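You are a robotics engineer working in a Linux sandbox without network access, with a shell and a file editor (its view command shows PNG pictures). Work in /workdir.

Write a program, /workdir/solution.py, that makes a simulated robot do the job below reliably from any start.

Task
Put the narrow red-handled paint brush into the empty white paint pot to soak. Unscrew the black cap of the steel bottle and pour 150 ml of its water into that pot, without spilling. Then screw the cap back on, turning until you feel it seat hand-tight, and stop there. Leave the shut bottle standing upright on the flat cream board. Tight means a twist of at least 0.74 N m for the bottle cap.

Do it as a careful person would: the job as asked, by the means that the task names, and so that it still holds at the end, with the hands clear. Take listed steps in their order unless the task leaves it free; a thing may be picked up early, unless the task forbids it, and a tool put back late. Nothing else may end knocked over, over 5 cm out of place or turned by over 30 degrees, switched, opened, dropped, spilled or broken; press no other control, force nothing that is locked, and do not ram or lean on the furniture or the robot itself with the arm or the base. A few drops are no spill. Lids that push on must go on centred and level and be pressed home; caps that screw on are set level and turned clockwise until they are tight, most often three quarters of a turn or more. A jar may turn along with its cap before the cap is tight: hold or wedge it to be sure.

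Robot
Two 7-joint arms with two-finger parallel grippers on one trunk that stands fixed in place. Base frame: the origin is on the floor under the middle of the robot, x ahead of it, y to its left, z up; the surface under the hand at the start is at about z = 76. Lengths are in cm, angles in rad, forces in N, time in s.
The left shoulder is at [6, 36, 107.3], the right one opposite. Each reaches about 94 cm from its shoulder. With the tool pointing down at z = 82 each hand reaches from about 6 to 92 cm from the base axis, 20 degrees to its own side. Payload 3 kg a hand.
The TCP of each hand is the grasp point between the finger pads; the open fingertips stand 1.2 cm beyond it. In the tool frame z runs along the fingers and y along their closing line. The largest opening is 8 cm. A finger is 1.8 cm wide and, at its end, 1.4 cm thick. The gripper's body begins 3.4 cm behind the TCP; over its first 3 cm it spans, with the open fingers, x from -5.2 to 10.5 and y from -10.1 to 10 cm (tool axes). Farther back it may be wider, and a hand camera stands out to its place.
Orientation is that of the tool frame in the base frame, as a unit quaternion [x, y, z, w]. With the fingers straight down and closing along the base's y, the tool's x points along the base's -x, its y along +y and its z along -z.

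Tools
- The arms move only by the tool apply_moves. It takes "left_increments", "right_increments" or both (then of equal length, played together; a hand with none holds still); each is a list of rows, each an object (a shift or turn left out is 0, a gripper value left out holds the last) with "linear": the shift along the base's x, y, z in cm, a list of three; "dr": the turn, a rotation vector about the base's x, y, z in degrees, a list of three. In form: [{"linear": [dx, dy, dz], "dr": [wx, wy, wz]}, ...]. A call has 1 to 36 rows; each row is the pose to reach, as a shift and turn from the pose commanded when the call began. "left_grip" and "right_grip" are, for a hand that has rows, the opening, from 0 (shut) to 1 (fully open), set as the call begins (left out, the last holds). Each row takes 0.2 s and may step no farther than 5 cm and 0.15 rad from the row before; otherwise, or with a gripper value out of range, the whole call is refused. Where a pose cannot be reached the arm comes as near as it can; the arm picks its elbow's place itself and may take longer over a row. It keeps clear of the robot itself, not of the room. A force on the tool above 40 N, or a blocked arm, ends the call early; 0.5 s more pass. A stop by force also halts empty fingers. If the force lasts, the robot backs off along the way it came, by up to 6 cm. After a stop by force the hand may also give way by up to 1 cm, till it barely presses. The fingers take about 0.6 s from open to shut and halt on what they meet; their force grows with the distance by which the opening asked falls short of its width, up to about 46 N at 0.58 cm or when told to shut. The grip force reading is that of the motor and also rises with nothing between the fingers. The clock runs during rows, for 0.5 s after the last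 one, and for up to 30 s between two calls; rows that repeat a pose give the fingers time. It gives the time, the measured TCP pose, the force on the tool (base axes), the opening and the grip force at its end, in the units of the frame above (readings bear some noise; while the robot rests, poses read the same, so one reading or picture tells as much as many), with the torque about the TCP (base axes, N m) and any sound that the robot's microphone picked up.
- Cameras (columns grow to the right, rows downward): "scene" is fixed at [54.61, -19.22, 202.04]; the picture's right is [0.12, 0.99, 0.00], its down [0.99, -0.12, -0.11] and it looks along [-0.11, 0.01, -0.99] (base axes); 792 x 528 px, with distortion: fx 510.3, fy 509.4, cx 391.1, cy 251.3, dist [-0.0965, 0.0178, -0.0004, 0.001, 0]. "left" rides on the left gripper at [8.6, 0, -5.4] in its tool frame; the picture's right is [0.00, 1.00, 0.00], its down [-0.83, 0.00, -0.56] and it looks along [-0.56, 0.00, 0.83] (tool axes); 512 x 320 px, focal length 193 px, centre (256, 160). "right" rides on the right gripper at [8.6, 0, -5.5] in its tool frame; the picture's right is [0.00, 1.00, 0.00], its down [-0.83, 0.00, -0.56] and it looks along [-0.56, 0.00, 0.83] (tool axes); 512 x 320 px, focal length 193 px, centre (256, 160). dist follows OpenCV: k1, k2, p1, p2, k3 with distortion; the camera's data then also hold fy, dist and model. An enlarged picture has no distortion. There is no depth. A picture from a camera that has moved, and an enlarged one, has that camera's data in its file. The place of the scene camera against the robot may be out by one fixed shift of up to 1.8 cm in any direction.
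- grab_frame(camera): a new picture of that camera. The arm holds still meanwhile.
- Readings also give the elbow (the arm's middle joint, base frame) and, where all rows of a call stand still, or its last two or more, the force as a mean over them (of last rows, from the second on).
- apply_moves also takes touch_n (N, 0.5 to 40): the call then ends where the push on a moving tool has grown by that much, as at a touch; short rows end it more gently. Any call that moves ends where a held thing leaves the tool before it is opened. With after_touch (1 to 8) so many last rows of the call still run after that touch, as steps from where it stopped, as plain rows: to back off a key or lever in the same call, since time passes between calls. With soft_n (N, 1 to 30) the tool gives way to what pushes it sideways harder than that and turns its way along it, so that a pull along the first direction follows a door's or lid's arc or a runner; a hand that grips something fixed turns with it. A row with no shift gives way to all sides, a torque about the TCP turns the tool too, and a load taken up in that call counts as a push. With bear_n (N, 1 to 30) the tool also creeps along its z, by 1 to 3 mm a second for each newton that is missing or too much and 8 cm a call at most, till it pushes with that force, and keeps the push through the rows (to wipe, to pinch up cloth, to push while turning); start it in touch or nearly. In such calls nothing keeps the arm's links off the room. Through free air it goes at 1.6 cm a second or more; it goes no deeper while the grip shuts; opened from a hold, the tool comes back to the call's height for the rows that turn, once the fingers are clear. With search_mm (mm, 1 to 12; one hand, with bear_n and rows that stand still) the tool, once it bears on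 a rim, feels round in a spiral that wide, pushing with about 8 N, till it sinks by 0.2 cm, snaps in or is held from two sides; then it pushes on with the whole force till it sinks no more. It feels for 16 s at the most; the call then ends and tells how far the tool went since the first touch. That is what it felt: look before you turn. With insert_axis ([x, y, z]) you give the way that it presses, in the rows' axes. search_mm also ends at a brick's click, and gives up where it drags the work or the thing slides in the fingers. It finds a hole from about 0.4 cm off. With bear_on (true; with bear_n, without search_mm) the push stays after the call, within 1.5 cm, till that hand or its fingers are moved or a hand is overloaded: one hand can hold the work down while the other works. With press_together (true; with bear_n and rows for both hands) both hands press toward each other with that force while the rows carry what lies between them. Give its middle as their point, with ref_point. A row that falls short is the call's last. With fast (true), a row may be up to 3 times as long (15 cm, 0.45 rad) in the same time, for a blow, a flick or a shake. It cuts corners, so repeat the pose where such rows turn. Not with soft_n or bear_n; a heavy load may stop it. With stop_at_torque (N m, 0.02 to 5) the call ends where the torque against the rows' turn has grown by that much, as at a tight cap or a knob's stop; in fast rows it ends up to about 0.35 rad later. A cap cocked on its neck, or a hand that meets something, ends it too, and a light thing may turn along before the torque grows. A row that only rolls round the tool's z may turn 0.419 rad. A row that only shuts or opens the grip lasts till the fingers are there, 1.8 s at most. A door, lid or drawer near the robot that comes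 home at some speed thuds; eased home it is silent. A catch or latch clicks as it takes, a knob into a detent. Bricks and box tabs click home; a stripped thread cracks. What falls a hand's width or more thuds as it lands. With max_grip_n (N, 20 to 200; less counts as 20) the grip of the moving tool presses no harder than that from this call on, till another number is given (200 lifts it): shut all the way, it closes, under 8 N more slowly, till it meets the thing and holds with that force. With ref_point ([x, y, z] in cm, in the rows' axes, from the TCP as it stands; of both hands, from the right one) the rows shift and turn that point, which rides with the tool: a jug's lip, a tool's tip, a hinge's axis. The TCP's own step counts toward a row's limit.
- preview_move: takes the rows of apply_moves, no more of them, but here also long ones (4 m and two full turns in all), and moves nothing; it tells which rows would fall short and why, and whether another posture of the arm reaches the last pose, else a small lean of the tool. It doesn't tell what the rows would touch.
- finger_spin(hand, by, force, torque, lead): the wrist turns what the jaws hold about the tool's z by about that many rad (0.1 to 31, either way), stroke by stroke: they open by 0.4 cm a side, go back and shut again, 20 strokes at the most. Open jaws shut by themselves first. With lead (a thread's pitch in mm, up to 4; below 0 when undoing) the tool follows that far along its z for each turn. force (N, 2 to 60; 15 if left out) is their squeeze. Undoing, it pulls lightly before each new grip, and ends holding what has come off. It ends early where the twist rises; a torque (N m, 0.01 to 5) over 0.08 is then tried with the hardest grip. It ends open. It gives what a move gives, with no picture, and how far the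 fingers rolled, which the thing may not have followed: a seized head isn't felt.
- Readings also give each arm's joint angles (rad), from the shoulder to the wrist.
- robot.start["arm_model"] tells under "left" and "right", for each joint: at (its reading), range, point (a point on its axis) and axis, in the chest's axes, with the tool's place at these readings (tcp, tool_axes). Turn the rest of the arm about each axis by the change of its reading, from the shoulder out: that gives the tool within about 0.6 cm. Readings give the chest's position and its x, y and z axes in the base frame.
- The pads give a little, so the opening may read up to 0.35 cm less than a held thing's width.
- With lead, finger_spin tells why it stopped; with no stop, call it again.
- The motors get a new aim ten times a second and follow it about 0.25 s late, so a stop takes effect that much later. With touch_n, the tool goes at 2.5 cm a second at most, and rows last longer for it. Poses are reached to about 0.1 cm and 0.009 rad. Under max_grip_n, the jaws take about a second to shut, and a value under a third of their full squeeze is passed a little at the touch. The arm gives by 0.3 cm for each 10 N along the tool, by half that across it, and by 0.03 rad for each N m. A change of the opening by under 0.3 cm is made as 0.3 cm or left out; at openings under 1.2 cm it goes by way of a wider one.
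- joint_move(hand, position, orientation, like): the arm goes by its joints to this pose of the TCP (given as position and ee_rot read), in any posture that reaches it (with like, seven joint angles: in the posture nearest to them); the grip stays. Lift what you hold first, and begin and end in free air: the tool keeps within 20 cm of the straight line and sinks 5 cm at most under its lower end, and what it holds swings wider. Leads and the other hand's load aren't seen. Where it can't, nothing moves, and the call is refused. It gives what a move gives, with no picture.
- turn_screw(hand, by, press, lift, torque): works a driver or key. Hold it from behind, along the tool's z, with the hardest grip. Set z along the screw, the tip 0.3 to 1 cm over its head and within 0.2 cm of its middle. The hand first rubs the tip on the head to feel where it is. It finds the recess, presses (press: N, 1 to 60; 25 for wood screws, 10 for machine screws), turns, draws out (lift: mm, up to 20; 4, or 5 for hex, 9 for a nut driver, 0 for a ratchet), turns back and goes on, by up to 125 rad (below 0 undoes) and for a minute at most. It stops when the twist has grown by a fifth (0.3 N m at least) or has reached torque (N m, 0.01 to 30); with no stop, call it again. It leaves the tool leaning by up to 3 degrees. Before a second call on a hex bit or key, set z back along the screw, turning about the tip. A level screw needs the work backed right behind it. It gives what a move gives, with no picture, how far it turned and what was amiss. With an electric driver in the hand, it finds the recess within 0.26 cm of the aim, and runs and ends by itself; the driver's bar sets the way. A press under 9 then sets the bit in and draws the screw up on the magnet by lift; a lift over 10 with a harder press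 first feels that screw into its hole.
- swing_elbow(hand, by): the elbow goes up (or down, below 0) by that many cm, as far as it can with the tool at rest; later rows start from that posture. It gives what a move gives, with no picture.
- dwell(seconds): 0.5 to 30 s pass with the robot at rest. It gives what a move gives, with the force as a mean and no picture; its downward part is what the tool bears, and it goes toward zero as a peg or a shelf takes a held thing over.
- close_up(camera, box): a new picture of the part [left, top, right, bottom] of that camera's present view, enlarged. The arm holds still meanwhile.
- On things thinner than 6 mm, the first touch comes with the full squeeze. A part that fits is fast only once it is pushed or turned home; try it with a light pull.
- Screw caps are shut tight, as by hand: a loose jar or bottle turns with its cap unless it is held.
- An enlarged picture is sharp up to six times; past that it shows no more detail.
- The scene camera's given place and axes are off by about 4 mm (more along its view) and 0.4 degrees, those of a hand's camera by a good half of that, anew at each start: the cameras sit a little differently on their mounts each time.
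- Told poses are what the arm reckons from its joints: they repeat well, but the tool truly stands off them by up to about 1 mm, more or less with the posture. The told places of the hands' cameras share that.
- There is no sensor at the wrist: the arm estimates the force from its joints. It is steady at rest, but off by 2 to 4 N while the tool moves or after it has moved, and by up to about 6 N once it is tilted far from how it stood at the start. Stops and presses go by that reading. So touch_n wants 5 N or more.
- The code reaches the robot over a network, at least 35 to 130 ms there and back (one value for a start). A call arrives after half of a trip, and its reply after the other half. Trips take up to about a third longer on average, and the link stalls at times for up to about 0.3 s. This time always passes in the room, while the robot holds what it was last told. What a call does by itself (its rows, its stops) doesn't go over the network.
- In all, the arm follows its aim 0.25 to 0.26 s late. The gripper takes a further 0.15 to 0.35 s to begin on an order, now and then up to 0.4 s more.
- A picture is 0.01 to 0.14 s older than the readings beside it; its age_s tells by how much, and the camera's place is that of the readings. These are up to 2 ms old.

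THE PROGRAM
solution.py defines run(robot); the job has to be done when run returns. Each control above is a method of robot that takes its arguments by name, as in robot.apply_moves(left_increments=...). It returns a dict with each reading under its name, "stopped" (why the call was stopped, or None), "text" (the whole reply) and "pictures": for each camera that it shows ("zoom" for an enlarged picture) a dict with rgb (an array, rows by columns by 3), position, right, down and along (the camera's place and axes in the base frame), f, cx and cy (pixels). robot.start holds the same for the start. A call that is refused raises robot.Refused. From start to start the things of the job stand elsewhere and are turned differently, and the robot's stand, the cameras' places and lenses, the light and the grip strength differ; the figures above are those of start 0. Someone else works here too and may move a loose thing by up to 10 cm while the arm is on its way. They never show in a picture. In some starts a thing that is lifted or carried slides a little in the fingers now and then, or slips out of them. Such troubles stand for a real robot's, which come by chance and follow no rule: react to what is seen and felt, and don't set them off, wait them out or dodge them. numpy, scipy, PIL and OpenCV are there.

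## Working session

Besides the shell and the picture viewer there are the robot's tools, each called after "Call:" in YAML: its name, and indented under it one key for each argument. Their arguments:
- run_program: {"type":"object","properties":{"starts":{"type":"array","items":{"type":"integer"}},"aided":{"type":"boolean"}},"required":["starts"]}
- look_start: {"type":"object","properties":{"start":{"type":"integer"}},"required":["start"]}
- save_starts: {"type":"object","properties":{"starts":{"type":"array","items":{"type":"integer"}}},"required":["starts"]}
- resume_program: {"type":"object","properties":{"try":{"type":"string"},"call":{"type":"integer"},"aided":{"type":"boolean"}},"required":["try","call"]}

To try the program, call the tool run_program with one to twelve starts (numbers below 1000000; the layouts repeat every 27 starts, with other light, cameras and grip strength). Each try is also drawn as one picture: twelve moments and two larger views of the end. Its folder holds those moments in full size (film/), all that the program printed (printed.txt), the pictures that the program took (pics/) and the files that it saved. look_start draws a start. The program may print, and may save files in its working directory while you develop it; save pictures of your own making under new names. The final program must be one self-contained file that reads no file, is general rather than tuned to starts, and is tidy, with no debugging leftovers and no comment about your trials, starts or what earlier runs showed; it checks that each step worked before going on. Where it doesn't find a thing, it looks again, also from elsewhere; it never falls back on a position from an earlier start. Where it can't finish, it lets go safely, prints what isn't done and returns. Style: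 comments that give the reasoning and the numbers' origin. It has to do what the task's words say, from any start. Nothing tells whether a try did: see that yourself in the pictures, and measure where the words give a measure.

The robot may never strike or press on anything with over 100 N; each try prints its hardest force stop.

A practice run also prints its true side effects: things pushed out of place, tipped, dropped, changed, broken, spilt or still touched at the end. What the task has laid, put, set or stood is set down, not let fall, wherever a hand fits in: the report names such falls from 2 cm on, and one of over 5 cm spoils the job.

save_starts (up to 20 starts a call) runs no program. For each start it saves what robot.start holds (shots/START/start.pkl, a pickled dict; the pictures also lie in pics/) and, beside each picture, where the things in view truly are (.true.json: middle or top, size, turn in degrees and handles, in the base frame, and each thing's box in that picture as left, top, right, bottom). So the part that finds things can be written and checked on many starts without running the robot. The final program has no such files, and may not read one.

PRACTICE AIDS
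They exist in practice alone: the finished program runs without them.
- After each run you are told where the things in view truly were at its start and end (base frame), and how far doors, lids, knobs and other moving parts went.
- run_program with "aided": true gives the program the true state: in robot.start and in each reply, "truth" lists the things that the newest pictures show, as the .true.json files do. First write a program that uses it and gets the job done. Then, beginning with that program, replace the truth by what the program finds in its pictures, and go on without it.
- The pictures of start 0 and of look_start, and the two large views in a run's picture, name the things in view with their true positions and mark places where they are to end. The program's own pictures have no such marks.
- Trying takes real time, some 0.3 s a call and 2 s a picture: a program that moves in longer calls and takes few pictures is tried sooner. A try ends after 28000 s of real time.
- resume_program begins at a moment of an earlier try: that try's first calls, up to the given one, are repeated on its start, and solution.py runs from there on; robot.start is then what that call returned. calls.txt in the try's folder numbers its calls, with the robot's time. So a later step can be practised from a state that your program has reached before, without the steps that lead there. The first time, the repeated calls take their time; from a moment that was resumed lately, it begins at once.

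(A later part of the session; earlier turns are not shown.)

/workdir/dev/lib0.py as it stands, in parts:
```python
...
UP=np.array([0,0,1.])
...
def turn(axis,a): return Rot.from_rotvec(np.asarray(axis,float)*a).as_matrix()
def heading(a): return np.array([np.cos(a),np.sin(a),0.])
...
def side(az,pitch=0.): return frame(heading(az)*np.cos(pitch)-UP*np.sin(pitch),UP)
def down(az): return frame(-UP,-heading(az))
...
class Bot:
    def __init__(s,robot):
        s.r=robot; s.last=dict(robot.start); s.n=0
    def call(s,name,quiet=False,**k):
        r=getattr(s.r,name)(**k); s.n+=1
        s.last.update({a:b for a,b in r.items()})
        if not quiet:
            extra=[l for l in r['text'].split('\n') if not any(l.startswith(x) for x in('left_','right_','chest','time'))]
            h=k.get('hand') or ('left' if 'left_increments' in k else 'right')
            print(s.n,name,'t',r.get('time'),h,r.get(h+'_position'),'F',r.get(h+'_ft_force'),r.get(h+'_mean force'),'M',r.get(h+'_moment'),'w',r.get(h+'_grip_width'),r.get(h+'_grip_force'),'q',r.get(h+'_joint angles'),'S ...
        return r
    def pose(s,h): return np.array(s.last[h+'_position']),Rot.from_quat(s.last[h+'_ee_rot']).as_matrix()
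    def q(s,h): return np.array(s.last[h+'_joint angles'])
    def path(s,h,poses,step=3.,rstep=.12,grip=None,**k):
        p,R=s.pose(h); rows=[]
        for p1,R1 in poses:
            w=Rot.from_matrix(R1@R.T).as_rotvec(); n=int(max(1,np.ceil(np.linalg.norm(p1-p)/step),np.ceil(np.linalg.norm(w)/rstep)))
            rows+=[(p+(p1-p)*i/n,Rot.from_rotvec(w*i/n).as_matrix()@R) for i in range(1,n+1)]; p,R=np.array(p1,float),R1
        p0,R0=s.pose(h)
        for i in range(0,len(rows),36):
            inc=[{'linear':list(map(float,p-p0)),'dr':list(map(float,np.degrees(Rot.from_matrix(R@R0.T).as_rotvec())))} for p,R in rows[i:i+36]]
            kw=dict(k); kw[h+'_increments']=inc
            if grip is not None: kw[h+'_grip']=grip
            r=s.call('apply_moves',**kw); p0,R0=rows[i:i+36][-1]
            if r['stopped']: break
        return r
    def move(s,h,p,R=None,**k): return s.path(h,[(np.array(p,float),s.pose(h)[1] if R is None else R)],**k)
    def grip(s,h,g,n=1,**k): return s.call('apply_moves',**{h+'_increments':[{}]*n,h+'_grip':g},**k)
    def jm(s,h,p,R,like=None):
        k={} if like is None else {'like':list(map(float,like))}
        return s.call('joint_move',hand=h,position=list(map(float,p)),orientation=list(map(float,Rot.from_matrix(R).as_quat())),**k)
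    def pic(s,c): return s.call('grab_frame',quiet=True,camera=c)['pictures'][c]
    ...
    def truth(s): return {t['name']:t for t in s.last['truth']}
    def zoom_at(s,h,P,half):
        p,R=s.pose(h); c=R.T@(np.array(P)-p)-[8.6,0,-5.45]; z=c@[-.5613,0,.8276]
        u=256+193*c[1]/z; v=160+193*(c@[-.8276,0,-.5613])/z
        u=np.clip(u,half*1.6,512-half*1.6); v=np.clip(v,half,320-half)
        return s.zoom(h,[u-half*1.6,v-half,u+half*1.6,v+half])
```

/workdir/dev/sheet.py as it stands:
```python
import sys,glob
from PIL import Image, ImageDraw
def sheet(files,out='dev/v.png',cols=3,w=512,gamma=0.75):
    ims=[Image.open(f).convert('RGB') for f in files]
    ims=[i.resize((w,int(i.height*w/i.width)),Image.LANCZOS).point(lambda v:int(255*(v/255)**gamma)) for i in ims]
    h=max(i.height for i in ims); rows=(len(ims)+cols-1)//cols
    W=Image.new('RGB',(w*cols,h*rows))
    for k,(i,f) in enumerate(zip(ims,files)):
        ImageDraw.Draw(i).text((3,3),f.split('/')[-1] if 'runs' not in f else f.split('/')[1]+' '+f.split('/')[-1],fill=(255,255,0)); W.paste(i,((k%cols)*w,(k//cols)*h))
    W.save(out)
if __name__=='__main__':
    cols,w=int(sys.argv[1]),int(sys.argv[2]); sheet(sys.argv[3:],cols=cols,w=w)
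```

```bash
cd /workdir; python3 - <<'E'
s=open('dev/lib0.py').read()
s=s.replace("s.r=robot; s.last=dict(robot.start); s.n=0","s.r=robot; s.last=dict(robot.start); s.n=0; s.cmd={}")
s=s.replace("    def q(s,h)","    def aim(s,h): return s.cmd.get(h) or s.pose(h)\n    def q(s,h)")
s=s.replace("p,R=s.pose(h); rows=[]","p,R=s.aim(h); rows=[]").replace("p0,R0=s.pose(h)\n        for i","p0,R0=s.aim(h)\n        for i")
s=s.replace("            if r['stopped']: break","            s.cmd[h]=(p0,R0)\n            if r['stopped'] or 'bear_n' in k or 'soft_n' in k:\n                s.cmd.pop(h); break")
s=s.replace("s.pose(h)[1] if R is None","s.aim(h)[1] if R is None")
s=s.replace("        k={} if like is None","        s.cmd[h]=(np.array(p,float),R)\n        k={} if like is None")
s=s.replace("extra=[l for l in r['text'].split('\\n') if not any(l.startswith(x) for x in('left_','right_','chest','time'))]","extra=[l for l in r['text'].split('\\n') if not any(l.startswith(x) for x in('left_','right_','chest','time','left joints','right joints','stopped'))]")
open('dev/lib0.py','w').write(s)
E
cat > dev/e3.py <<'E'
def run(robot):
    B=Bot(robot); T=B.truth(); b=np.array([49.5,-14,0])
    B.grip('left',1,2)
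    p,R=B.pose('left')
    B.move('left',b+[0,0,102],R)
    B.move('left',b+[0,0,102],turn(UP,-2.5)@R)
    B.move('left',b+[0,0,102],turn(UP,-5.4)@R)
    B.move('left',b+[0,0,99.85],step=2)
    B.grip('left',0,3)
    for i in range(12):
        p,R=B.aim('left')
        r=B.move('left',b+[0,0,99.85+0.4*(i+1)*.45/6.283+0.1],turn(UP,0.45)@R,rstep=0.15)
        print([ (t['centre'],t['yaw'],t['tilt']) for t in r['truth'] if 'bottle' in t['name']], r['right_ft_force'], r['right_moment'])
    p,R=B.pose('left')
    B.move('left',p+[0,0,3],step=.3,touch_n=8)
    B.pic('left')
E
cat dev/lib0.py dev/e3.py > solution.py; head -12 runs/006_start5/printed.txt | cut -c1-200
```

```text
1 apply_moves t 22.4 left [49.56, -13.98, 107.51] F [2.0, -0.7, -0.7] None M [0.13, 0.37, -0.11] w 8.0 0.1 q [0.456, 0.389, 0.478, 1.578, -0.188, 1.222, -0.899]   ["left joints allow a turn about the 
2 apply_moves t 24.8 left [49.53, -13.92, 107.52] F [0.5, -0.1, 0.2] None M [0.11, 0.19, -0.08] w 8.0 0.1 q [0.168, 0.48, 0.845, 1.578, -0.374, 1.25, -3.297]   ["left joints allow a turn about the too
3 apply_moves t 26.4 left [49.47, -14.04, 99.47] F [1.1, -0.4, 0.9] None M [0.16, 0.31, -0.02] w 8.0 0.0 q [0.187, 0.555, 0.799, 1.682, -0.44, 1.091, -3.245]   ["left joints allow a turn about the too
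4 apply_moves t 28.1 left [49.55, -14.0, 99.48] F [2.0, -0.8, 0.1] [1.88, -0.62, 0.55] M [0.13, 0.26, -0.03] w 5.02 56.0 q [0.185, 0.553, 0.801, 1.684, -0.44, 1.087, -3.246]   ["left joints allow a tu
5 apply_moves t 30.0 left [49.51, -14.01, 99.5] F [4.0, -0.9, -0.9] None M [0.12, 0.08, -1.18] w 5.02 56.0 q [0.22, 0.534, 0.757, 1.688, -0.412, 1.079, -2.997]   ["left joints allow a turn about the t
[([49.5, -14.0, 87.9], 77.0, 0), ([49.5, -13.4, 100.6], 88.0, 0)] [-3.2, -0.2, 2.0] [-0.32, -0.08, 0.89]
6 apply_moves t 31.2 left [49.56, -13.92, 99.53] F [4.8, -2.6, -1.5] None M [0.22, 0.2, -0.13] w 5.02 56.1 q [0.258, 0.511, 0.703, 1.695, -0.377, 1.063, -2.69]   ["left joints allow a turn about the t
[([49.6, -14.0, 87.9], 75.0, 0), ([49.3, -13.3, 100.6], 107.0, 0)] [-2.2, 1.7, 0.4] [-0.17, -0.2, -0.28]
7 apply_moves t 32.4 left [49.53, -13.92, 99.63] F [5.1, 1.2, -5.7] None M [0.03, 0.15, -0.16] w 5.02 55.7 q [0.298, 0.497, 0.654, 1.691, -0.347, 1.063, -2.403]   ["left joints allow a turn about the 
[([49.5, -14.0, 88.0], 75.0, 0), ([49.1, -13.4, 100.7], 124.0, 0)] [-4.8, -0.1, 2.7] [0.28, -0.37, -0.34]
8 apply_moves t 33.8 left [49.48, -14.0, 99.62] F [6.2, 1.0, -6.5] None M [-0.09, 0.11, -0.13] w 5.02 55.8 q [0.339, 0.483, 0.607, 1.693, -0.319, 1.058, -2.119]   ["left joints allow a turn about the 
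[([49.5, -14.1, 88.0], 75.0, 0), ([48.9, -13.6, 100.7], 141.0, 0)] [-6.4, -0.3, 2.1] [0.56, -0.37, -0.3]
```

Call:
resume_program:
  try: "runs/006_start5"
  call: 35
  aided: true

```text
start 5: the program ran to its end; ended at 87 s after 20 calls; force stops 0; side effects: flask is still touched; flask/cap is still touched; picture: runs/007_start5/film.png
truly, at the start (base frame, cm): narrow paint brush middle [29.8, -1.5, 76.7], turned 7.0 degrees; paint pot middle [55.5, 13.8, 82.0], turned -60.0 degrees; steel bottle middle [49.5, -14.0, 87.9], turned 73.0 degrees; sample board middle [43.8, -36.6, 76.6], turned -110.0 degrees; bottle cap middle [49.7, -13.4, 100.5], turned 73.0 degrees
truly, at the end (base frame, cm): narrow paint brush middle [29.8, -1.5, 76.7], turned 7.0 degrees; paint pot middle [55.5, 13.8, 82.0], turned -60.0 degrees; steel bottle middle [49.6, -13.9, 88.0], turned 75.0 degrees; sample board middle [43.8, -36.6, 76.6], turned -110.0 degrees; bottle cap middle [49.5, -13.9, 104.8], turned -29.0 degrees; carrier bag middle [82.7, -28.2, 77.1]; wide paint brush middle [80.9, 16.9, 76.7], turned -86.0 degrees
5, 0.449, 0.513, 1.691, -0.25, 1.066, -1.559]   []
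[([49.6, -14.1, 87.9], 75.0, 1), ([49.4, -13.8, 101.1], 125.0, 1)] [1.9, -2.0, -0.5] [0.3, 0.52, -0.13]
11 apply_moves t 74.4 left [49.3, -13.93, 100.42] F [-2.1, 0.3, 0.1] None M [0.17, 0.24, -0.1] w 6.15 56.0 q [0.471, 0.436, 0.447, 1.691, -0.211, 1.061, -1.126]   []
[([49.7, -14.0, 87.9], 75.0, 1), ([49.3, -13.9, 101.1], 151.0, 1)] [2.9, -0.5, -0.2] [0.18, 0.57, -0.14]
12 apply_moves t 75.8 left [49.33, -13.92, 100.5] F [0.5, -1.0, 0.5] None M [0.08, 0.19, -0.04] w 6.15 56.0 q [0.527, 0.428, 0.382, 1.688, -0.182, 1.063, -0.702]   []
[([49.6, -13.9, 87.9], 75.0, 1), ([49.2, -13.9, 101.2], 177.0, 1)] [1.4, 1.8, -0.5] [0.11, 0.09, 0.03]
13 apply_moves t 77.2 left [49.37, -13.88, 100.51] F [1.0, -1.5, -0.3] None M [0.11, 0.19, -0.14] w 6.15 55.9 q [0.583, 0.421, 0.318, 1.686, -0.155, 1.063, -0.269]   []
[([49.6, -13.9, 88.0], 75.0, 1), ([49.2, -13.9, 101.2], -158.0, 1)] [0.0, 2.0, -0.4] [0.16, 0.2, -0.01]
14 apply_moves t 78.5 left [49.36, -13.91, 100.47] F [2.6, -2.1, 0.0] None M [0.14, 0.24, -0.19] w 6.15 56.4 q [0.634, 0.414, 0.257, 1.688, -0.119, 1.059, 0.161]   []
[([49.5, -13.8, 88.0], 75.0, 2), ([49.2, -13.9, 101.2], -132.0, 1)] [-1.7, 1.6, -0.1] [0.0, -0.03, -0.03]
15 apply_moves t 79.9 left [49.42, -13.94, 100.55] F [3.9, -2.0, -0.7] None M [0.09, 0.17, -0.15] w 6.15 56.3 q [0.684, 0.412, 0.197, 1.681, -0.087, 1.063, 0.592]   []
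[([49.5, -13.8, 88.0], 75.0, 2), ([49.3, -14.0, 101.2], -106.0, 1)] [-3.9, 1.8, -0.1] [-0.02, -0.07, 0.0]
16 apply_moves t 81.3 left [49.47, -13.94, 100.56] F [3.7, -1.4, 0.4] None M [0.02, 0.15, -0.07] w 6.15 56.1 q [0.735, 0.405, 0.136, 1.688, -0.058, 1.052, 1.021]   []
[([49.5, -13.8, 88.0], 75.0, 2), ([49.3, -14.0, 101.2], -80.0, 3)] [-2.4, 2.0, -0.2] [-0.02, -0.17, -0.07]
17 apply_moves t 82.7 left [49.49, -13.84, 100.65] F [5.7, -1.1, 0.4] None M [0.03, 0.19, -0.15] w 6.15 55.6 q [0.787, 0.401, 0.075, 1.689, -0.031, 1.052, 1.459]   []
[([49.4, -13.8, 88.0], 75.0, 2), ([49.4, -14.0, 101.3], -54.0, 3)] [-4.9, 0.7, -0.8] [0.0, -0.42, -0.04]
18 apply_moves t 84.1 left [49.63, -13.85, 100.7] F [6.1, 0.1, 0.6] None M [-0.01, 0.04, -0.07] w 6.15 56.1 q [0.838, 0.4, 0.016, 1.688, -0.005, 1.051, 1.892]   []
[([49.4, -13.9, 88.0], 75.0, 2), ([49.6, -14.0, 101.4], -29.0, 3)] [-5.5, 1.0, -0.6] [0.14, -0.46, -0.05]
19 apply_moves t 87.1 left [49.54, -13.73, 104.06] F [1.6, 0.4, -0.2] None M [-0.04, 0.24, -0.19] w 6.15 55.6 q [0.834, 0.367, 0.019, 1.649, -0.003, 1.124, 1.887]   []
```

```bash
cd /workdir; head -14 runs/007_start5/printed.txt | cut -c1-200; python3 dev/sheet.py 2 640 runs/007_start5/film/1[01]*.png $(ls runs/007_start5/pics/*.png | tail -1)
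```

```text
1 apply_moves t 54.2 left [49.58, -14.05, 99.86] F [0.5, 0.7, 1.0] [0.6, 0.73, 0.53] M [0.0, 0.13, 0.04] w 8.0 0.1 q [0.84, 0.412, 0.016, 1.691, -0.005, 1.035, 1.888]   []
2 apply_moves t 55.0 left [49.3, -13.87, 102.3] F [1.1, -0.2, -0.3] None M [0.04, 0.14, -0.09] w 8.0 0.0 q [0.841, 0.38, 0.017, 1.674, -0.005, 1.086, 1.89]   []
3 apply_moves t 59.8 left [49.39, -13.95, 102.31] F [1.0, 0.3, 0.2] None M [0.02, 0.12, 0.01] w 8.0 0.0 q [0.55, 0.41, 0.358, 1.662, -0.162, 1.103, -0.513]   []
4 apply_moves t 65.4 left [49.38, -13.9, 102.3] F [1.0, -0.3, 0.5] None M [0.16, 0.18, 0.0] w 8.0 0.1 q [0.182, 0.515, 0.808, 1.66, -0.401, 1.14, -3.274]   []
5 apply_moves t 66.4 left [49.33, -14.03, 100.14] F [1.2, -0.9, 1.4] None M [0.23, 0.27, 0.08] w 8.0 0.1 q [0.192, 0.539, 0.794, 1.681, -0.421, 1.1, -3.257]   []
6 apply_moves t 67.9 left [49.68, -13.81, 100.25] F [7.3, 1.0, 2.6] [5.24, 0.45, 2.02] M [0.25, 0.01, -0.07] w 6.15 56.0 q [0.188, 0.538, 0.792, 1.679, -0.424, 1.1, -3.257]   []
7 apply_moves t 69.2 left [49.61, -13.74, 100.26] F [5.3, 2.7, 0.0] None M [0.35, 0.17, -0.08] w 6.15 55.7 q [0.243, 0.506, 0.721, 1.688, -0.377, 1.084, -2.836]   []
[([49.4, -14.1, 88.0], 75.0, 1), ([49.7, -13.8, 101.0], 48.0, 1)] [-4.2, -1.2, -0.2] [0.38, -0.11, -0.07]
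8 apply_moves t 70.4 left [49.51, -13.73, 100.3] F [3.3, 2.7, -1.0] None M [0.37, -0.01, -0.22] w 6.15 55.9 q [0.3, 0.483, 0.649, 1.691, -0.332, 1.075, -2.412]   []
[([49.5, -14.2, 87.9], 75.0, 1), ([49.6, -13.8, 101.0], 74.0, 1)] [-2.1, -1.4, -0.1] [0.52, 0.05, -0.05]
9 apply_moves t 71.7 left [49.41, -13.83, 100.34] F [0.2, 2.4, 0.0] None M [0.28, 0.14, -0.02] w 6.15 55.3 q [0.36, 0.464, 0.579, 1.691, -0.291, 1.068, -1.981]   []
[([49.6, -14.2, 87.9], 75.0, 1), ([49.5, -13.8, 101.0], 100.0, 1)] [0.7, -2.0, -0.3] [0.54, 0.27, -0.13]
10 apply_moves t 73.0 left [49.33, -13.87, 100.38] F [-1.3, 3.5, -0.1] None M [0.0, 0.24, -0.09] w 6.15 56.0 q [0.415, 0.449, 0.513, 1.691, -0.25, 1.066, -1.559]   []
[([49.6, -14.1, 87.9], 75.0, 1), ([49.4, -13.8, 101.1], 125.0, 1)] [1.9, -2.0, -0.5] [0.3, 0.52, -0.13]
```

View /workdir/dev/v.png

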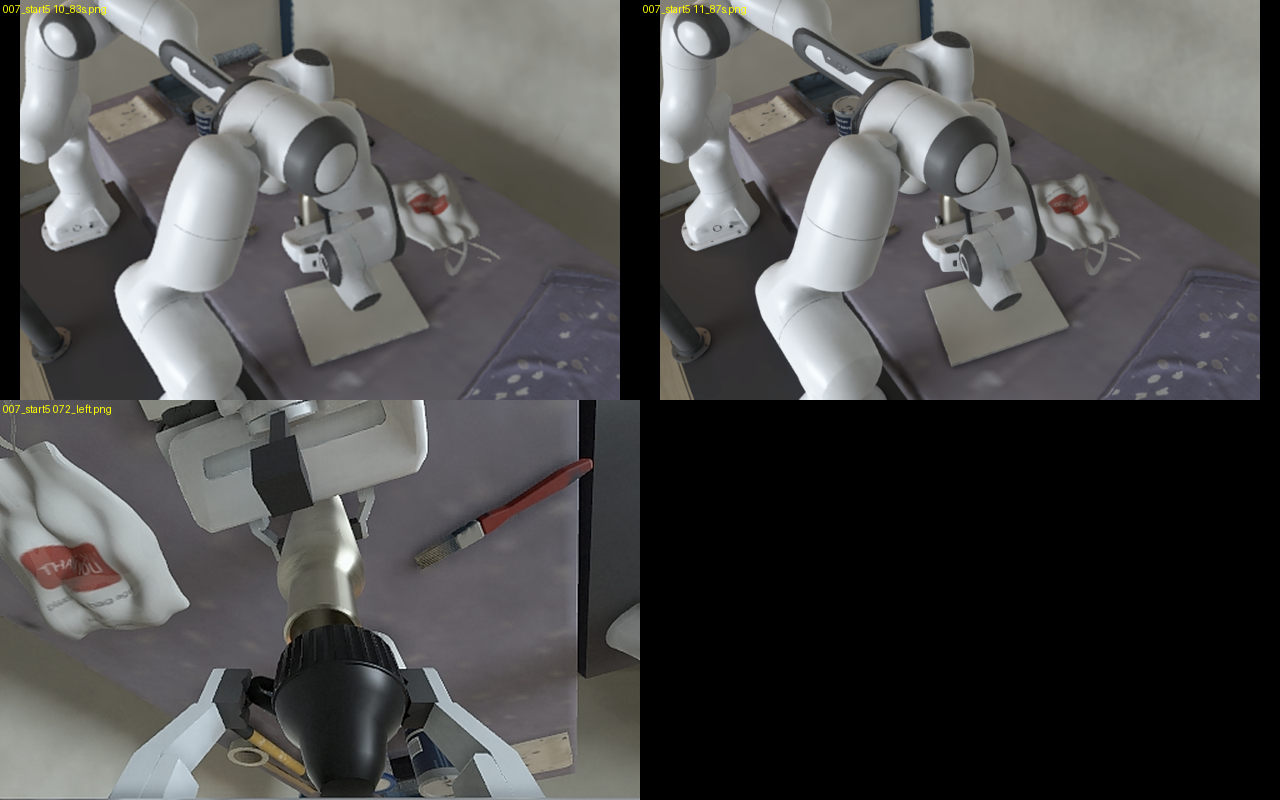

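```bash
cd /workdir; cat > dev/e4.py <<'E'
def run(robot):
    B=Bot(robot); T=B.truth(); b=np.array([49.5,-14,0])
    R0=down(np.radians(73)-np.pi-0.6)
    B.move('left',b+[0,0,99.5],R0)
    z=99.5
    for k in range(4):
        B.grip('left',0,3)
        for i in range(4):
            z+=0.35/8
            r=B.move('left',b+[0,0,z],turn(UP,(i+1)*np.pi/4)@R0,rstep=0.15)
            print([ (t['centre'],t['yaw'],t['tilt']) for t in r['truth'] if 'bottle' in t['name']], r['right_ft_force'], r['right_moment'])
            if k>=2:
                r=B.move('left',b+[0,0,z+.25]); print('   pull',[ (t['centre'],t['yaw'],t['tilt']) for t in r['truth'] if 'bottle' in t['name']], r['right_ft_force'], r['right_moment'])
                B.move('left',b+[0,0,z])
        if k==3: break
        B.grip('left',1,2)
        B.path('left',[(b+[0,0,z+2.5],B.aim('left')[1]),(b+[0,0,z+2.5],turn(UP,1.5)@R0),(b+[0,0,z+2.5],R0),(b+[0,0,z],R0)])
    p,R=B.aim('left')
    B.move('left',p+[0,0,3],step=.3,touch_n=8)
    B.pic('left')
    B.move('left',p+[0,0,8],R0); B.pic('left')
    B.move('left',p+[0,0,8]+R0@[-8.6,0,0],R0); B.pic('left'); B.zoom_at('left',b+[0,0,99],40)
E
cat dev/lib0.py dev/e4.py > solution.py
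```

```text
(no output)
```

Call:
resume_program:
  try: "runs/005_start5"
  call: 13
  aided: true

```text
start 5: the program ran to its end; ended at 102 s after 50 calls; force stops 0; side effects: flask is still touched; flask/cap is still touched; picture: runs/008_start5/film.png
truly, at the start (base frame, cm): narrow paint brush middle [29.8, -1.5, 76.7], turned 7.0 degrees; paint pot middle [55.5, 13.8, 82.0], turned -60.0 degrees; steel bottle middle [49.5, -14.0, 87.9], turned 73.0 degrees; sample board middle [43.8, -36.6, 76.6], turned -110.0 degrees; bottle cap middle [49.7, -13.4, 100.5], turned 73.0 degrees
truly, at the end (base frame, cm): narrow paint brush middle [29.8, -1.5, 76.7], turned 7.0 degrees; paint pot middle [55.5, 13.8, 82.0], turned -60.0 degrees; steel bottle middle [49.6, -14.1, 87.9], turned 75.0 degrees; sample board middle [43.8, -36.6, 76.6], turned -110.0 degrees; bottle cap middle [48.7, -13.9, 106.0], turned 140.0 degrees; carrier bag middle [82.7, -28.2, 77.1]; wide paint brush middle [80.9, 16.9, 76.7], turned -86.0 degrees
2, 0.031]   []
   pull [([49.6, -14.1, 87.9], 75.0, 1), ([50.1, -14.3, 101.3], -18.0, 1)] [1.3, 1.1, -0.2] [0.29, 0.06, 0.02]
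37 apply_moves t 89.0 left [49.5, -14.06, 100.07] F [0.1, -0.1, -0.2] None M [0.04, 0.06, -0.15] w 5.0 55.6 q [0.616, 0.421, 0.276, 1.695, -0.131, 1.038, 0.031]   []
38 apply_moves t 90.8 left [49.48, -14.0, 100.04] F [0.7, -0.5, 0.4] None M [0.05, 0.16, -0.08] w 5.0 56.2 q [0.71, 0.414, 0.166, 1.689, -0.077, 1.042, 0.787]   []
[([49.6, -14.0, 87.9], 75.0, 1), ([50.1, -13.8, 101.0], 27.0, 1)] [1.3, 0.5, -0.1] [0.22, 0.12, -0.02]
39 apply_moves t 91.6 left [49.49, -14.02, 100.29] F [1.0, -0.6, -0.2] None M [0.06, 0.23, -0.14] w 5.0 56.0 q [0.71, 0.412, 0.168, 1.688, -0.077, 1.047, 0.785]   []
   pull [([49.6, -14.1, 87.9], 75.0, 1), ([50.1, -13.8, 101.3], 27.0, 1)] [1.0, 0.6, -0.1] [0.2, 0.09, -0.01]
40 apply_moves t 92.3 left [49.5, -14.01, 100.08] F [0.8, -0.7, -0.1] None M [0.11, 0.19, -0.09] w 5.0 56.0 q [0.71, 0.414, 0.168, 1.689, -0.077, 1.044, 0.785]   []
41 apply_moves t 94.1 left [49.5, -14.08, 100.16] F [1.1, -0.4, -0.1] None M [0.11, 0.25, 0.01] w 5.0 56.1 q [0.803, 0.41, 0.061, 1.688, -0.028, 1.044, 1.541]   []
[([49.6, -14.1, 87.9], 75.0, 0), ([49.7, -13.5, 101.2], 72.0, 1)] [0.0, 0.3, -0.1] [0.16, 0.11, -0.12]
42 apply_moves t 94.9 left [49.52, -14.02, 100.42] F [1.3, -0.5, -0.4] None M [0.13, 0.22, -0.02] w 5.0 55.9 q [0.803, 0.407, 0.061, 1.684, -0.028, 1.049, 1.543]   []
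   pull [([49.6, -14.1, 87.9], 75.0, 0), ([49.7, -13.4, 101.4], 72.0, 1)] [0.1, 0.3, -0.2] [0.16, 0.13, -0.1]
43 apply_moves t 95.7 left [49.53, -14.04, 100.13] F [1.1, -0.6, 0.5] None M [0.12, 0.22, 0.04] w 5.0 56.1 q [0.803, 0.41, 0.061, 1.688, -0.028, 1.044, 1.543]   []
44 apply_moves t 98.2 left [49.47, -14.0, 103.17] F [0.6, -1.1, -1.0] None M [0.16, 0.15, -0.08] w 5.0 56.1 q [0.801, 0.38, 0.063, 1.653, -0.026, 1.108, 1.543]   []
46 apply_moves t 101.4 left [49.42, -14.2, 105.06] F [1.8, 0.2, -0.2] None M [-0.03, 0.3, 0.01] w 5.0 55.7 q [1.775, 1.457, -1.874, 1.513, 1.466, 1.883, 2.068]   ['left hand out of reach, approached as far as the arm can: row 11 (row 11: joint 7 at its end (1 is at the shoulder); short by 0.2 cm and 0.105 rad)']
48 apply_moves t 102.3 left [49.18, -14.32, 104.98] F [2.2, -0.4, -0.3] None M [0.01, 0.35, -0.09] w 5.0 55.8 q [1.747, 1.552, -1.963, 1.517, 1.569, 1.967, 2.075]   ['left hand out of reach, approached as far as the arm can: row 1 (row 1: joint 7 at its end (1 is at the shoulder); short by 2.5 cm and 0.0 rad)']
```

```bash
cd /workdir; grep -v "^[0-9]" runs/008_start5/printed.txt | cut -c1-200;  python3 dev/sheet.py 2 640 $(ls runs/008_start5/pics/*.png | tail -4)
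```

```text
[([49.5, -13.9, 87.9], 75.0, 0), ([49.2, -13.4, 100.6], 118.0, 0)] [-3.7, 2.4, -0.6] [0.2, 0.02, -0.24]
[([49.5, -14.0, 87.9], 75.0, 0), ([48.8, -13.8, 100.7], 163.0, 0)] [-4.2, 2.2, 0.6] [0.24, -0.08, -0.19]
[([49.5, -14.0, 87.9], 75.0, 0), ([48.8, -14.3, 100.7], -152.0, 0)] [-5.1, 0.9, -0.2] [0.34, 0.01, -0.31]
[([49.5, -14.0, 87.9], 75.0, 0), ([49.3, -14.7, 100.8], -107.0, 0)] [-3.3, 0.8, -0.9] [0.52, -0.02, -0.28]
[([49.5, -14.0, 87.9], 75.0, 0), ([49.8, -14.5, 100.8], -62.0, 0)] [-1.1, 2.7, 0.6] [0.19, 0.03, -0.24]
[([49.5, -14.0, 87.9], 75.0, 0), ([50.0, -14.2, 100.9], -17.0, 0)] [-3.3, 1.1, -0.4] [0.29, -0.03, -0.3]
[([49.5, -14.0, 87.9], 75.0, 0), ([49.9, -13.7, 100.9], 28.0, 0)] [-3.7, 2.1, -0.4] [0.41, -0.26, -0.35]
[([49.5, -14.0, 87.9], 75.0, 0), ([49.6, -13.5, 101.0], 73.0, 0)] [-3.9, 0.1, -0.7] [0.55, -0.18, -0.28]
[([49.5, -14.0, 87.9], 75.0, 0), ([49.2, -13.4, 101.0], 118.0, 0)] [-2.6, 0.9, 0.1] [0.22, -0.06, -0.38]
   pull [([49.6, -14.0, 87.9], 75.0, 0), ([49.2, -13.4, 101.1], 118.0, 0)] [-2.2, 1.1, 0.0] [0.21, -0.06, -0.35]
[([49.5, -14.0, 87.9], 75.0, 0), ([48.8, -13.8, 101.0], 164.0, 0)] [-3.6, 1.0, -1.0] [0.37, -0.11, -0.27]
   pull [([49.5, -14.0, 87.9], 75.0, 0), ([48.8, -13.8, 101.2], 163.0, 0)] [-1.9, 1.1, -0.4] [0.33, 0.09, -0.24]
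[([49.5, -14.0, 87.9], 75.0, 1), ([48.8, -14.3, 101.0], -152.0, 0)] [-3.6, 1.6, -0.3] [0.34, -0.05, -0.21]
   pull [([49.5, -14.0, 87.9], 75.0, 0), ([48.8, -14.4, 101.3], -152.0, 0)] [-2.6, 1.1, 0.4] [0.24, 0.04, -0.2]
[([49.5, -14.1, 87.9], 75.0, 1), ([49.2, -14.8, 101.1], -107.0, 0)] [-1.7, 0.9, -0.5] [0.44, 0.02, -0.18]
   pull [([49.6, -14.1, 87.9], 75.0, 1), ([49.1, -14.8, 101.3], -107.0, 0)] [-1.1, 0.7, -0.8] [0.39, 0.06, -0.22]
[([49.6, -14.0, 87.9], 75.0, 1), ([49.8, -14.7, 101.0], -63.0, 1)] [1.6, 0.5, -0.4] [0.28, 0.06, 0.03]
   pull [([49.6, -14.1, 87.9], 75.0, 1), ([49.8, -14.7, 101.2], -63.0, 1)] [1.6, 1.2, -0.5] [0.28, 0.07, 0.04]
[([49.6, -14.1, 87.9], 75.0, 1), ([50.1, -14.3, 101.0], -18.0, 1)] [1.5, 0.8, -0.3] [0.26, 0.07, 0.02]
   pull [([49.6, -14.1, 87.9], 75.0, 1), ([50.1, -14.3, 101.3], -18.0, 1)] [1.3, 1.1, -0.2] [0.29, 0.06, 0.02]
[([49.6, -14.0, 87.9], 75.0, 1), ([50.1, -13.8, 101.0], 27.0, 1)] [1.3, 0.5, -0.1] [0.22, 0.12, -0.02]
   pull [([49.6, -14.1, 87.9], 75.0, 1), ([50.1, -13.8, 101.3], 27.0, 1)] [1.0, 0.6, -0.1] [0.2, 0.09, -0.01]
[([49.6, -14.1, 87.9], 75.0, 0), ([49.7, -13.5, 101.2], 72.0, 1)] [0.0, 0.3, -0.1] [0.16, 0.11, -0.12]
   pull [([49.6, -14.1, 87.9], 75.0, 0), ([49.7, -13.4, 101.4], 72.0, 1)] [0.1, 0.3, -0.2] [0.16, 0.13, -0.1]
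```

View /workdir/dev/v.png

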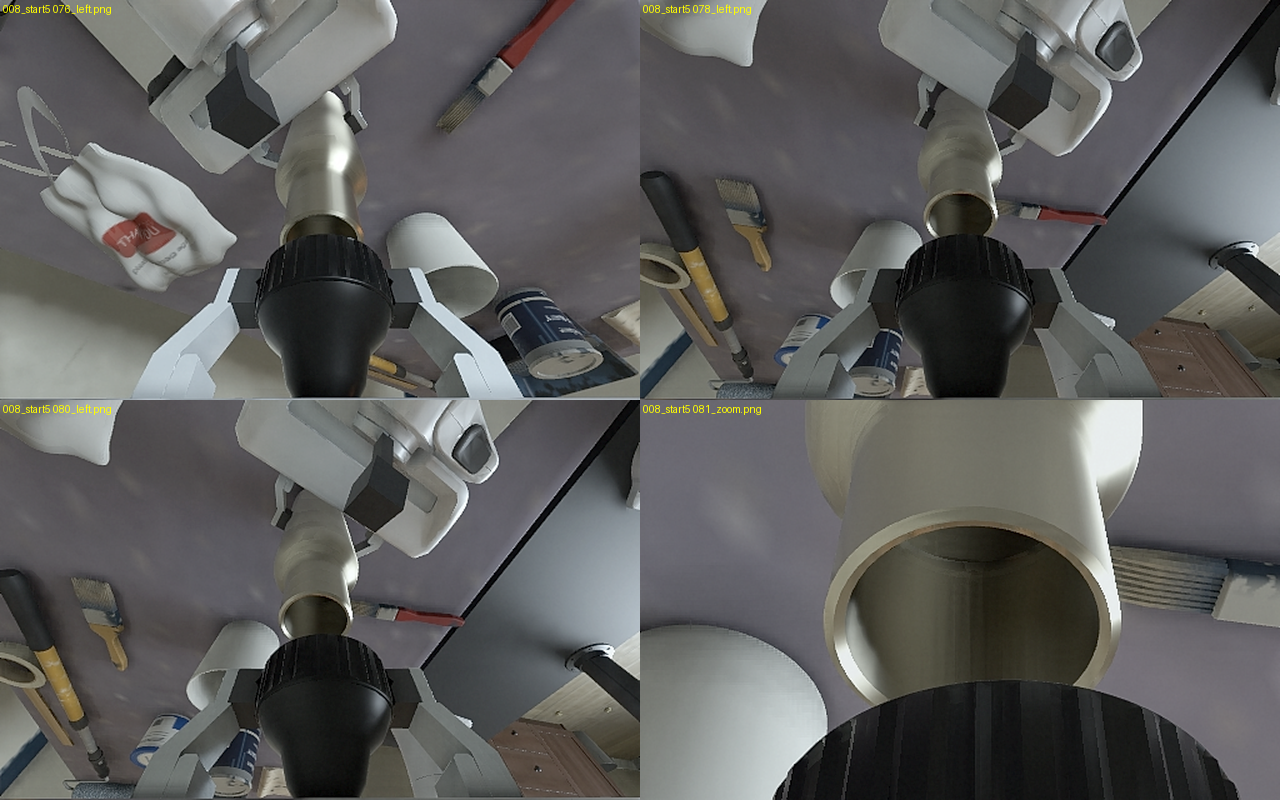

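```bash
cd /workdir
cat > dev/e5.py <<'E'
def run(robot):
    B=Bot(robot); T=B.truth(); b=np.array([49.5,-14,0]); pot=np.array([55.5,13.8,0])
    p,R=B.pose('left')
    B.move('left',p+[0,0,12],turn(UP,-1.5)@R)
    # look down the neck
    B.move('left',b+[8.6,0,115],down(0)); B.pic('left'); B.zoom_at('left',b+[0,0,99],30)
    B.move('left',pot+[0,10,115],down(0))
    pr,Rr=B.pose('right')
    def weigh():
        for k in range(2):
            B.move('right',pr+[0,0,8],Rr); B.call('dwell',hand='right',seconds=2) if 0 else print('   W up',B.call('dwell',quiet=True,seconds=2)['right_mean force'],B.last['right_moment'])
            B.move('right',pr+[0,0,4],Rr); print('   W down',B.call('dwell',quiet=True,seconds=2)['right_mean force'],B.last['right_moment'])
    weigh()
    az=np.radians(75); Rr=side(az)
    side_=-Rr[:,1]   # pour to the left of the tool
    # left camera views the pot from the far side
    B.move('left',pot+[0,0,104]+heading(az)*7,down(az-np.pi))
    B.pic('left'); B.zoom_at('left',pot+[0,0,80],70)
    lip=np.array([13.3,-1.9,0.3])
    def pose(th):
        R=Rr@turn([0,0,1],-th); h=88+1.5+(4*np.cos(th)+1.2)/max(np.sin(th),.3) if th>.6 else 0
        P=pot-side_*2.7+[0,0,h]; p=P-R@lip
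        return p,R
    p,R=pose(np.radians(40))
    B.move('right',pr+[0,0,14],Rr)
    B.move('right',[p[0],p[1],100],Rr,step=2); B.move('right',p,R,step=1,rstep=.06)
    for th in range(45,92,3):
        B.move('right',*pose(np.radians(th)),rstep=.03)
        r=B.call('dwell',quiet=True,seconds=2); print('   TH',th,r['right_mean force'],r['right_moment'],[l for l in r['text'].split('\n') if not l.startswith(('left','right','chest','time'))],[t for t in r['truth'] if t['name'] in('steel bottle',)])
        B.zoom_at('left',pot+[0,0,84],80)
    B.path('right',[pose(np.radians(t)) for t in range(88,39,-4)],rstep=.08)
    B.move('right',[p[0],p[1],100],Rr,step=1,rstep=.08); B.move('right',pr+[0,0,14],Rr,step=2); B.move('right',pr+[0,0,4],Rr)
    weigh()
    B.move('left',pot+[0,0,98],down(0)); B.pic('left'); B.zoom_at('left',pot+[0,0,79],50)
    print(B.last['truth'])
E
cat dev/lib0.py dev/e5.py > solution.py
```

```text
(no output)
```

Call:
resume_program:
  try: "runs/008_start5"
  call: 57
  aided: true

```text
start 5: the program ran to its end; ended at 223 s after 82 calls; force stops 1, the hardest at 54 N; side effects: flask is still touched; flask/cap is still touched; picture: runs/009_start5/film.png
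truly, at the start (base frame, cm): narrow paint brush middle [29.8, -1.5, 76.7], turned 7.0 degrees; paint pot middle [55.5, 13.8, 82.0], turned -60.0 degrees; steel bottle middle [49.5, -14.0, 87.9], turned 73.0 degrees; sample board middle [43.8, -36.6, 76.6], turned -110.0 degrees; bottle cap middle [49.7, -13.4, 100.5], turned 73.0 degrees
truly, at the end (base frame, cm): narrow paint brush middle [29.8, -1.5, 76.7], turned 7.0 degrees; paint pot middle [54.5, 14.4, 82.0], turned -65.0 degrees; steel bottle middle [49.5, -14.1, 91.0], turned 75.0 degrees; sample board middle [43.8, -36.6, 76.6], turned -110.0 degrees; bottle cap middle [56.1, 14.0, 98.9], turned 33.0 degrees; wide paint brush middle [80.9, 16.9, 76.7], turned -86.0 degrees; carrier bag middle [82.7, -28.2, 77.1]; navy paint tin middle [54.0, 48.0, 82.2], turned -75.0 degrees; lid middle [71.0, 49.0, 84.8], turned -80.0 degrees; wall filler tub middle [71.0, 49.0, 80.5], turned -80.0 degrees; pole grip middle [92.5, 25.0, 77.9], slid to -0.0 (shut 0.0, open 36.0)
truly, parts that move: pole grip slides from 0 (shut) to 360 (open) mm: -0 at the start, -0 to -0 on the way, -0 at the end
'stops so far: 1, the hardest at 54 N']
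   W down [-0.26, 0.94, -3.84] [0.04, 0.2, -0.2]
76 apply_moves t 213.1 right [49.39, -14.42, 94.48] F [-0.5, 0.2, -4.3] None M [0.03, -0.02, -0.32] w 6.42 56.0 q [0.019, 0.215, 0.047, 2.585, 1.873, 1.445, 0.319]   ['stops so far: 1, the hardest at 54 N']
   W up [-0.54, 0.05, -4.27] [0.02, -0.02, -0.33]
78 apply_moves t 216.7 right [49.43, -14.42, 90.48] F [-1.5, 1.0, -3.2] None M [-0.05, 0.13, -0.25] w 6.42 55.6 q [0.016, 0.346, 0.045, 2.541, 1.873, 1.47, 0.236]   ['stops so far: 1, the hardest at 54 N']
   W down [-1.66, 1.2, -3.44] [-0.05, 0.11, -0.28]
80 apply_moves t 223.2 left [55.54, 13.69, 97.92] F [1.2, -1.5, 0.4] None M [0.12, 0.18, 0.06] w 5.0 55.7 q [0.525, 0.098, -0.103, 2.199, 0.016, 0.843, 0.405]   ['stops so far: 1, the hardest at 54 N']
[{'name': 'narrow paint brush', 'centre': [29.8, -1.5, 76.7], 'size': [21.7, 2.6, 1.5], 'yaw': 7.0, 'tilt': 0, 'foot_top_z': [76.0, 77.5]}, {'name': 'paint pot', 'centre': [54.5, 14.4, 82.0], 'size': [13.6, 13.3, 12.0], 'yaw': -65.0, 'tilt': 0, 'foot_top_z': [76.0, 88.0]}, {'name': 'steel bottle', 'centre': [49.5, -14.1, 91.0], 'size': [6.6, 6.6, 23.8], 'yaw': 75.0, 'tilt': 1, 'foot_top_z': [79.1, 102.9]}, {'name': 'sample board', 'centre': [43.8, -36.6, 76.6], 'size': [20.0, 28.0, 1.2], 'yaw': -110.0, 'tilt': 0, 'foot_top_z': [76.0, 77.2]}, {'name': 'bottle cap', 'centre': [56.1, 14.0, 98.9], 'size': [6.4, 5.1, 4.6], 'yaw': 33.0, 'tilt': 1, 'foot_top_z': [96.5, 101.3]}, {'name': 'wide paint brush', 'centre': [80.9, 16.9, 76.7], 'size': [21.7, 5.1, 1.5], 'yaw': -86.0, 'tilt': 0, 'foot_top_z': [76.0, 77.5]}, {'name': 'tin lid', 'centre': [54.0, 48.0, 88.8], 'size': [11.8, 11.8, 0.6], 'yaw': -75.0, 'tilt': 0, 'foot_top_z': [88.5, 89.1]}, {'name': 'carrier bag', 'centre': [82.7, -28.2, 77.1], 'corners': [[99.8, -18.2, 76.9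], [76.2, -12.6, 76.6], [69.4, -44.7, 76.1], [83.2, -49.9, 76.1]], 'top_z': 81.0}, {'name': 'navy paint tin', 'centre': [54.0, 48.0, 82.2], 'size': [11.2, 11.2, 12.5], 'yaw': -75.0, 'tilt': 0, 'foot_top_z': [76.0, 88.5]}, {'name': 'lid', 'centre': [71.0, 49.0, 84.8], 'size': [11.8, 11.8, 1.0], 'yaw': -80.0, 'tilt': 0, 'foot_top_z': [84.3, 85.3]}, {'name': 'wall filler tub', 'centre': [71.0, 49.0, 80.5], 'size': [11.0, 11.0, 8.9], 'yaw': -80.0, 'tilt': 0, 'foot_top_z': [76.0, 84.9]}, {'name': 'pole grip', 'centre': [92.5, 25.0, 77.9], 'handles': [[92.5, 16.5, 77.8]], 'moves': 'slides', 'axis': [0.0, -1.0, -0.01], 'now': -0.0, 'shut_open': [0.0, 36.0]}]
```

```bash
cd /workdir; grep -E "W |TH|STOP|reach|spil" runs/009_start5/printed.txt | sed "s/'stops so far[^']*'//; s/'size.*'tilt'//" | cut -c1-260;  python3 dev/sheet.py 5 310 $(ls runs/009_start5/pics/*.png | tail -22)
```

```text
   W up [-0.27, -0.14, -4.91] [-0.09, 0.17, -0.45]
   W down [-0.44, 0.46, -4.11] [0.08, 0.07, -0.1]
   W up [-0.6, 1.0, -5.72] [0.19, 0.24, -0.31]
   W down [-0.38, -0.31, -4.66] [0.1, 0.04, -0.2]
19 apply_moves t 133.1 right [68.18, 10.13, 92.65] F [-0.1, -1.0, -4.6] None M [0.03, 0.34, -0.23] w 6.42 55.7 q [0.379, 0.766, 0.134, 1.655, 2.082, 1.009, 0.117] STOP stopped in row 11 (right hand): the force on the tool passed its limit at 54 N (the readings
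   TH 45 [-0.97, 0.43, -3.41] [0.02, 0.17, -0.16] [] [{'name': 'steel bottle', 'centre': [67.7, 10.5, 87.9], : 45, 'foot_top_z': [77.1, 98.7]}]
   TH 48 [-1.18, 0.2, -4.49] [0.01, 0.13, -0.34] [] [{'name': 'steel bottle', 'centre': [68.1, 10.4, 87.9], : 48, 'foot_top_z': [77.4, 98.4]}]
   TH 51 [-0.62, -0.17, -4.97] [0.15, 0.18, -0.15] [] [{'name': 'steel bottle', 'centre': [68.4, 10.3, 88.0], : 51, 'foot_top_z': [77.9, 98.1]}]
   TH 54 [-1.26, 0.73, -5.81] [0.12, 0.24, -0.29] [] [{'name': 'steel bottle', 'centre': [68.7, 10.2, 88.2], : 54, 'foot_top_z': [78.5, 97.9]}]
   TH 57 [-0.79, 1.04, -5.62] [0.21, 0.16, -0.32] [] [{'name': 'steel bottle', 'centre': [69.0, 10.1, 88.4], : 57, 'foot_top_z': [79.1, 97.7]}]
   TH 60 [-1.45, 0.41, -5.52] [0.26, 0.22, -0.41] [] [{'name': 'steel bottle', 'centre': [69.2, 10.1, 88.7], : 60, 'foot_top_z': [79.9, 97.5]}]
   TH 63 [-1.28, 0.43, -5.34] [0.18, 0.16, -0.4] [] [{'name': 'steel bottle', 'centre': [69.4, 10.0, 89.0], : 63, 'foot_top_z': [80.6, 97.3]}]
   TH 66 [-1.96, 0.09, -4.66] [0.22, 0.19, -0.49] [] [{'name': 'steel bottle', 'centre': [69.6, 10.0, 89.3], : 66, 'foot_top_z': [81.4, 97.1]}]
   TH 69 [-1.25, -0.05, -5.2] [0.23, 0.13, -0.32] [] [{'name': 'steel bottle', 'centre': [69.8, 10.0, 89.6], : 69, 'foot_top_z': [82.3, 97.0]}]
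   TH 72 [-1.83, 0.87, -4.77] [0.13, 0.15, -0.45] [] [{'name': 'steel bottle', 'centre': [69.9, 9.9, 90.0], : 72, 'foot_top_z': [83.2, 96.8]}]
   TH 75 [-1.63, -0.34, -3.53] [0.02, 0.05, -0.34] [] [{'name': 'steel bottle', 'centre': [69.9, 9.9, 90.4], : 75, 'foot_top_z': [84.1, 96.7]}]
   TH 78 [-0.52, 0.94, -5.9] [0.27, 0.04, -0.36] [] [{'name': 'steel bottle', 'centre': [70.0, 9.9, 90.9], : 78, 'foot_top_z': [85.2, 96.6]}]
   TH 81 [-0.57, 0.17, -6.33] [0.39, -0.02, -0.33] [] [{'name': 'steel bottle', 'centre': [70.0, 9.9, 91.2], : 81, 'foot_top_z': [86.1, 96.3]}]
   TH 84 [-0.55, 0.46, -5.77] [0.26, 0.02, -0.34] [] [{'name': 'steel bottle', 'centre': [70.0, 9.8, 91.6], : 84, 'foot_top_z': [87.1, 96.2]}]
   TH 87 [0.11, 0.53, -5.45] [0.21, -0.03, -0.31] [] [{'name': 'steel bottle', 'centre': [69.9, 9.9, 92.1], : 87, 'foot_top_z': [88.1, 96.0]}]
   TH 90 [-0.49, 0.81, -4.25] [0.18, 0.1, -0.29] [] [{'name': 'steel bottle', 'centre': [69.9, 9.9, 92.6], : 90, 'foot_top_z': [89.2, 95.9]}]
   W up [-1.52, 0.11, -2.94] [0.02, 0.15, -0.36]
   W down [-0.26, 0.94, -3.84] [0.04, 0.2, -0.2]
   W up [-0.54, 0.05, -4.27] [0.02, -0.02, -0.33]
   W down [-1.66, 1.2, -3.44] [-0.05, 0.11, -0.28]
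```

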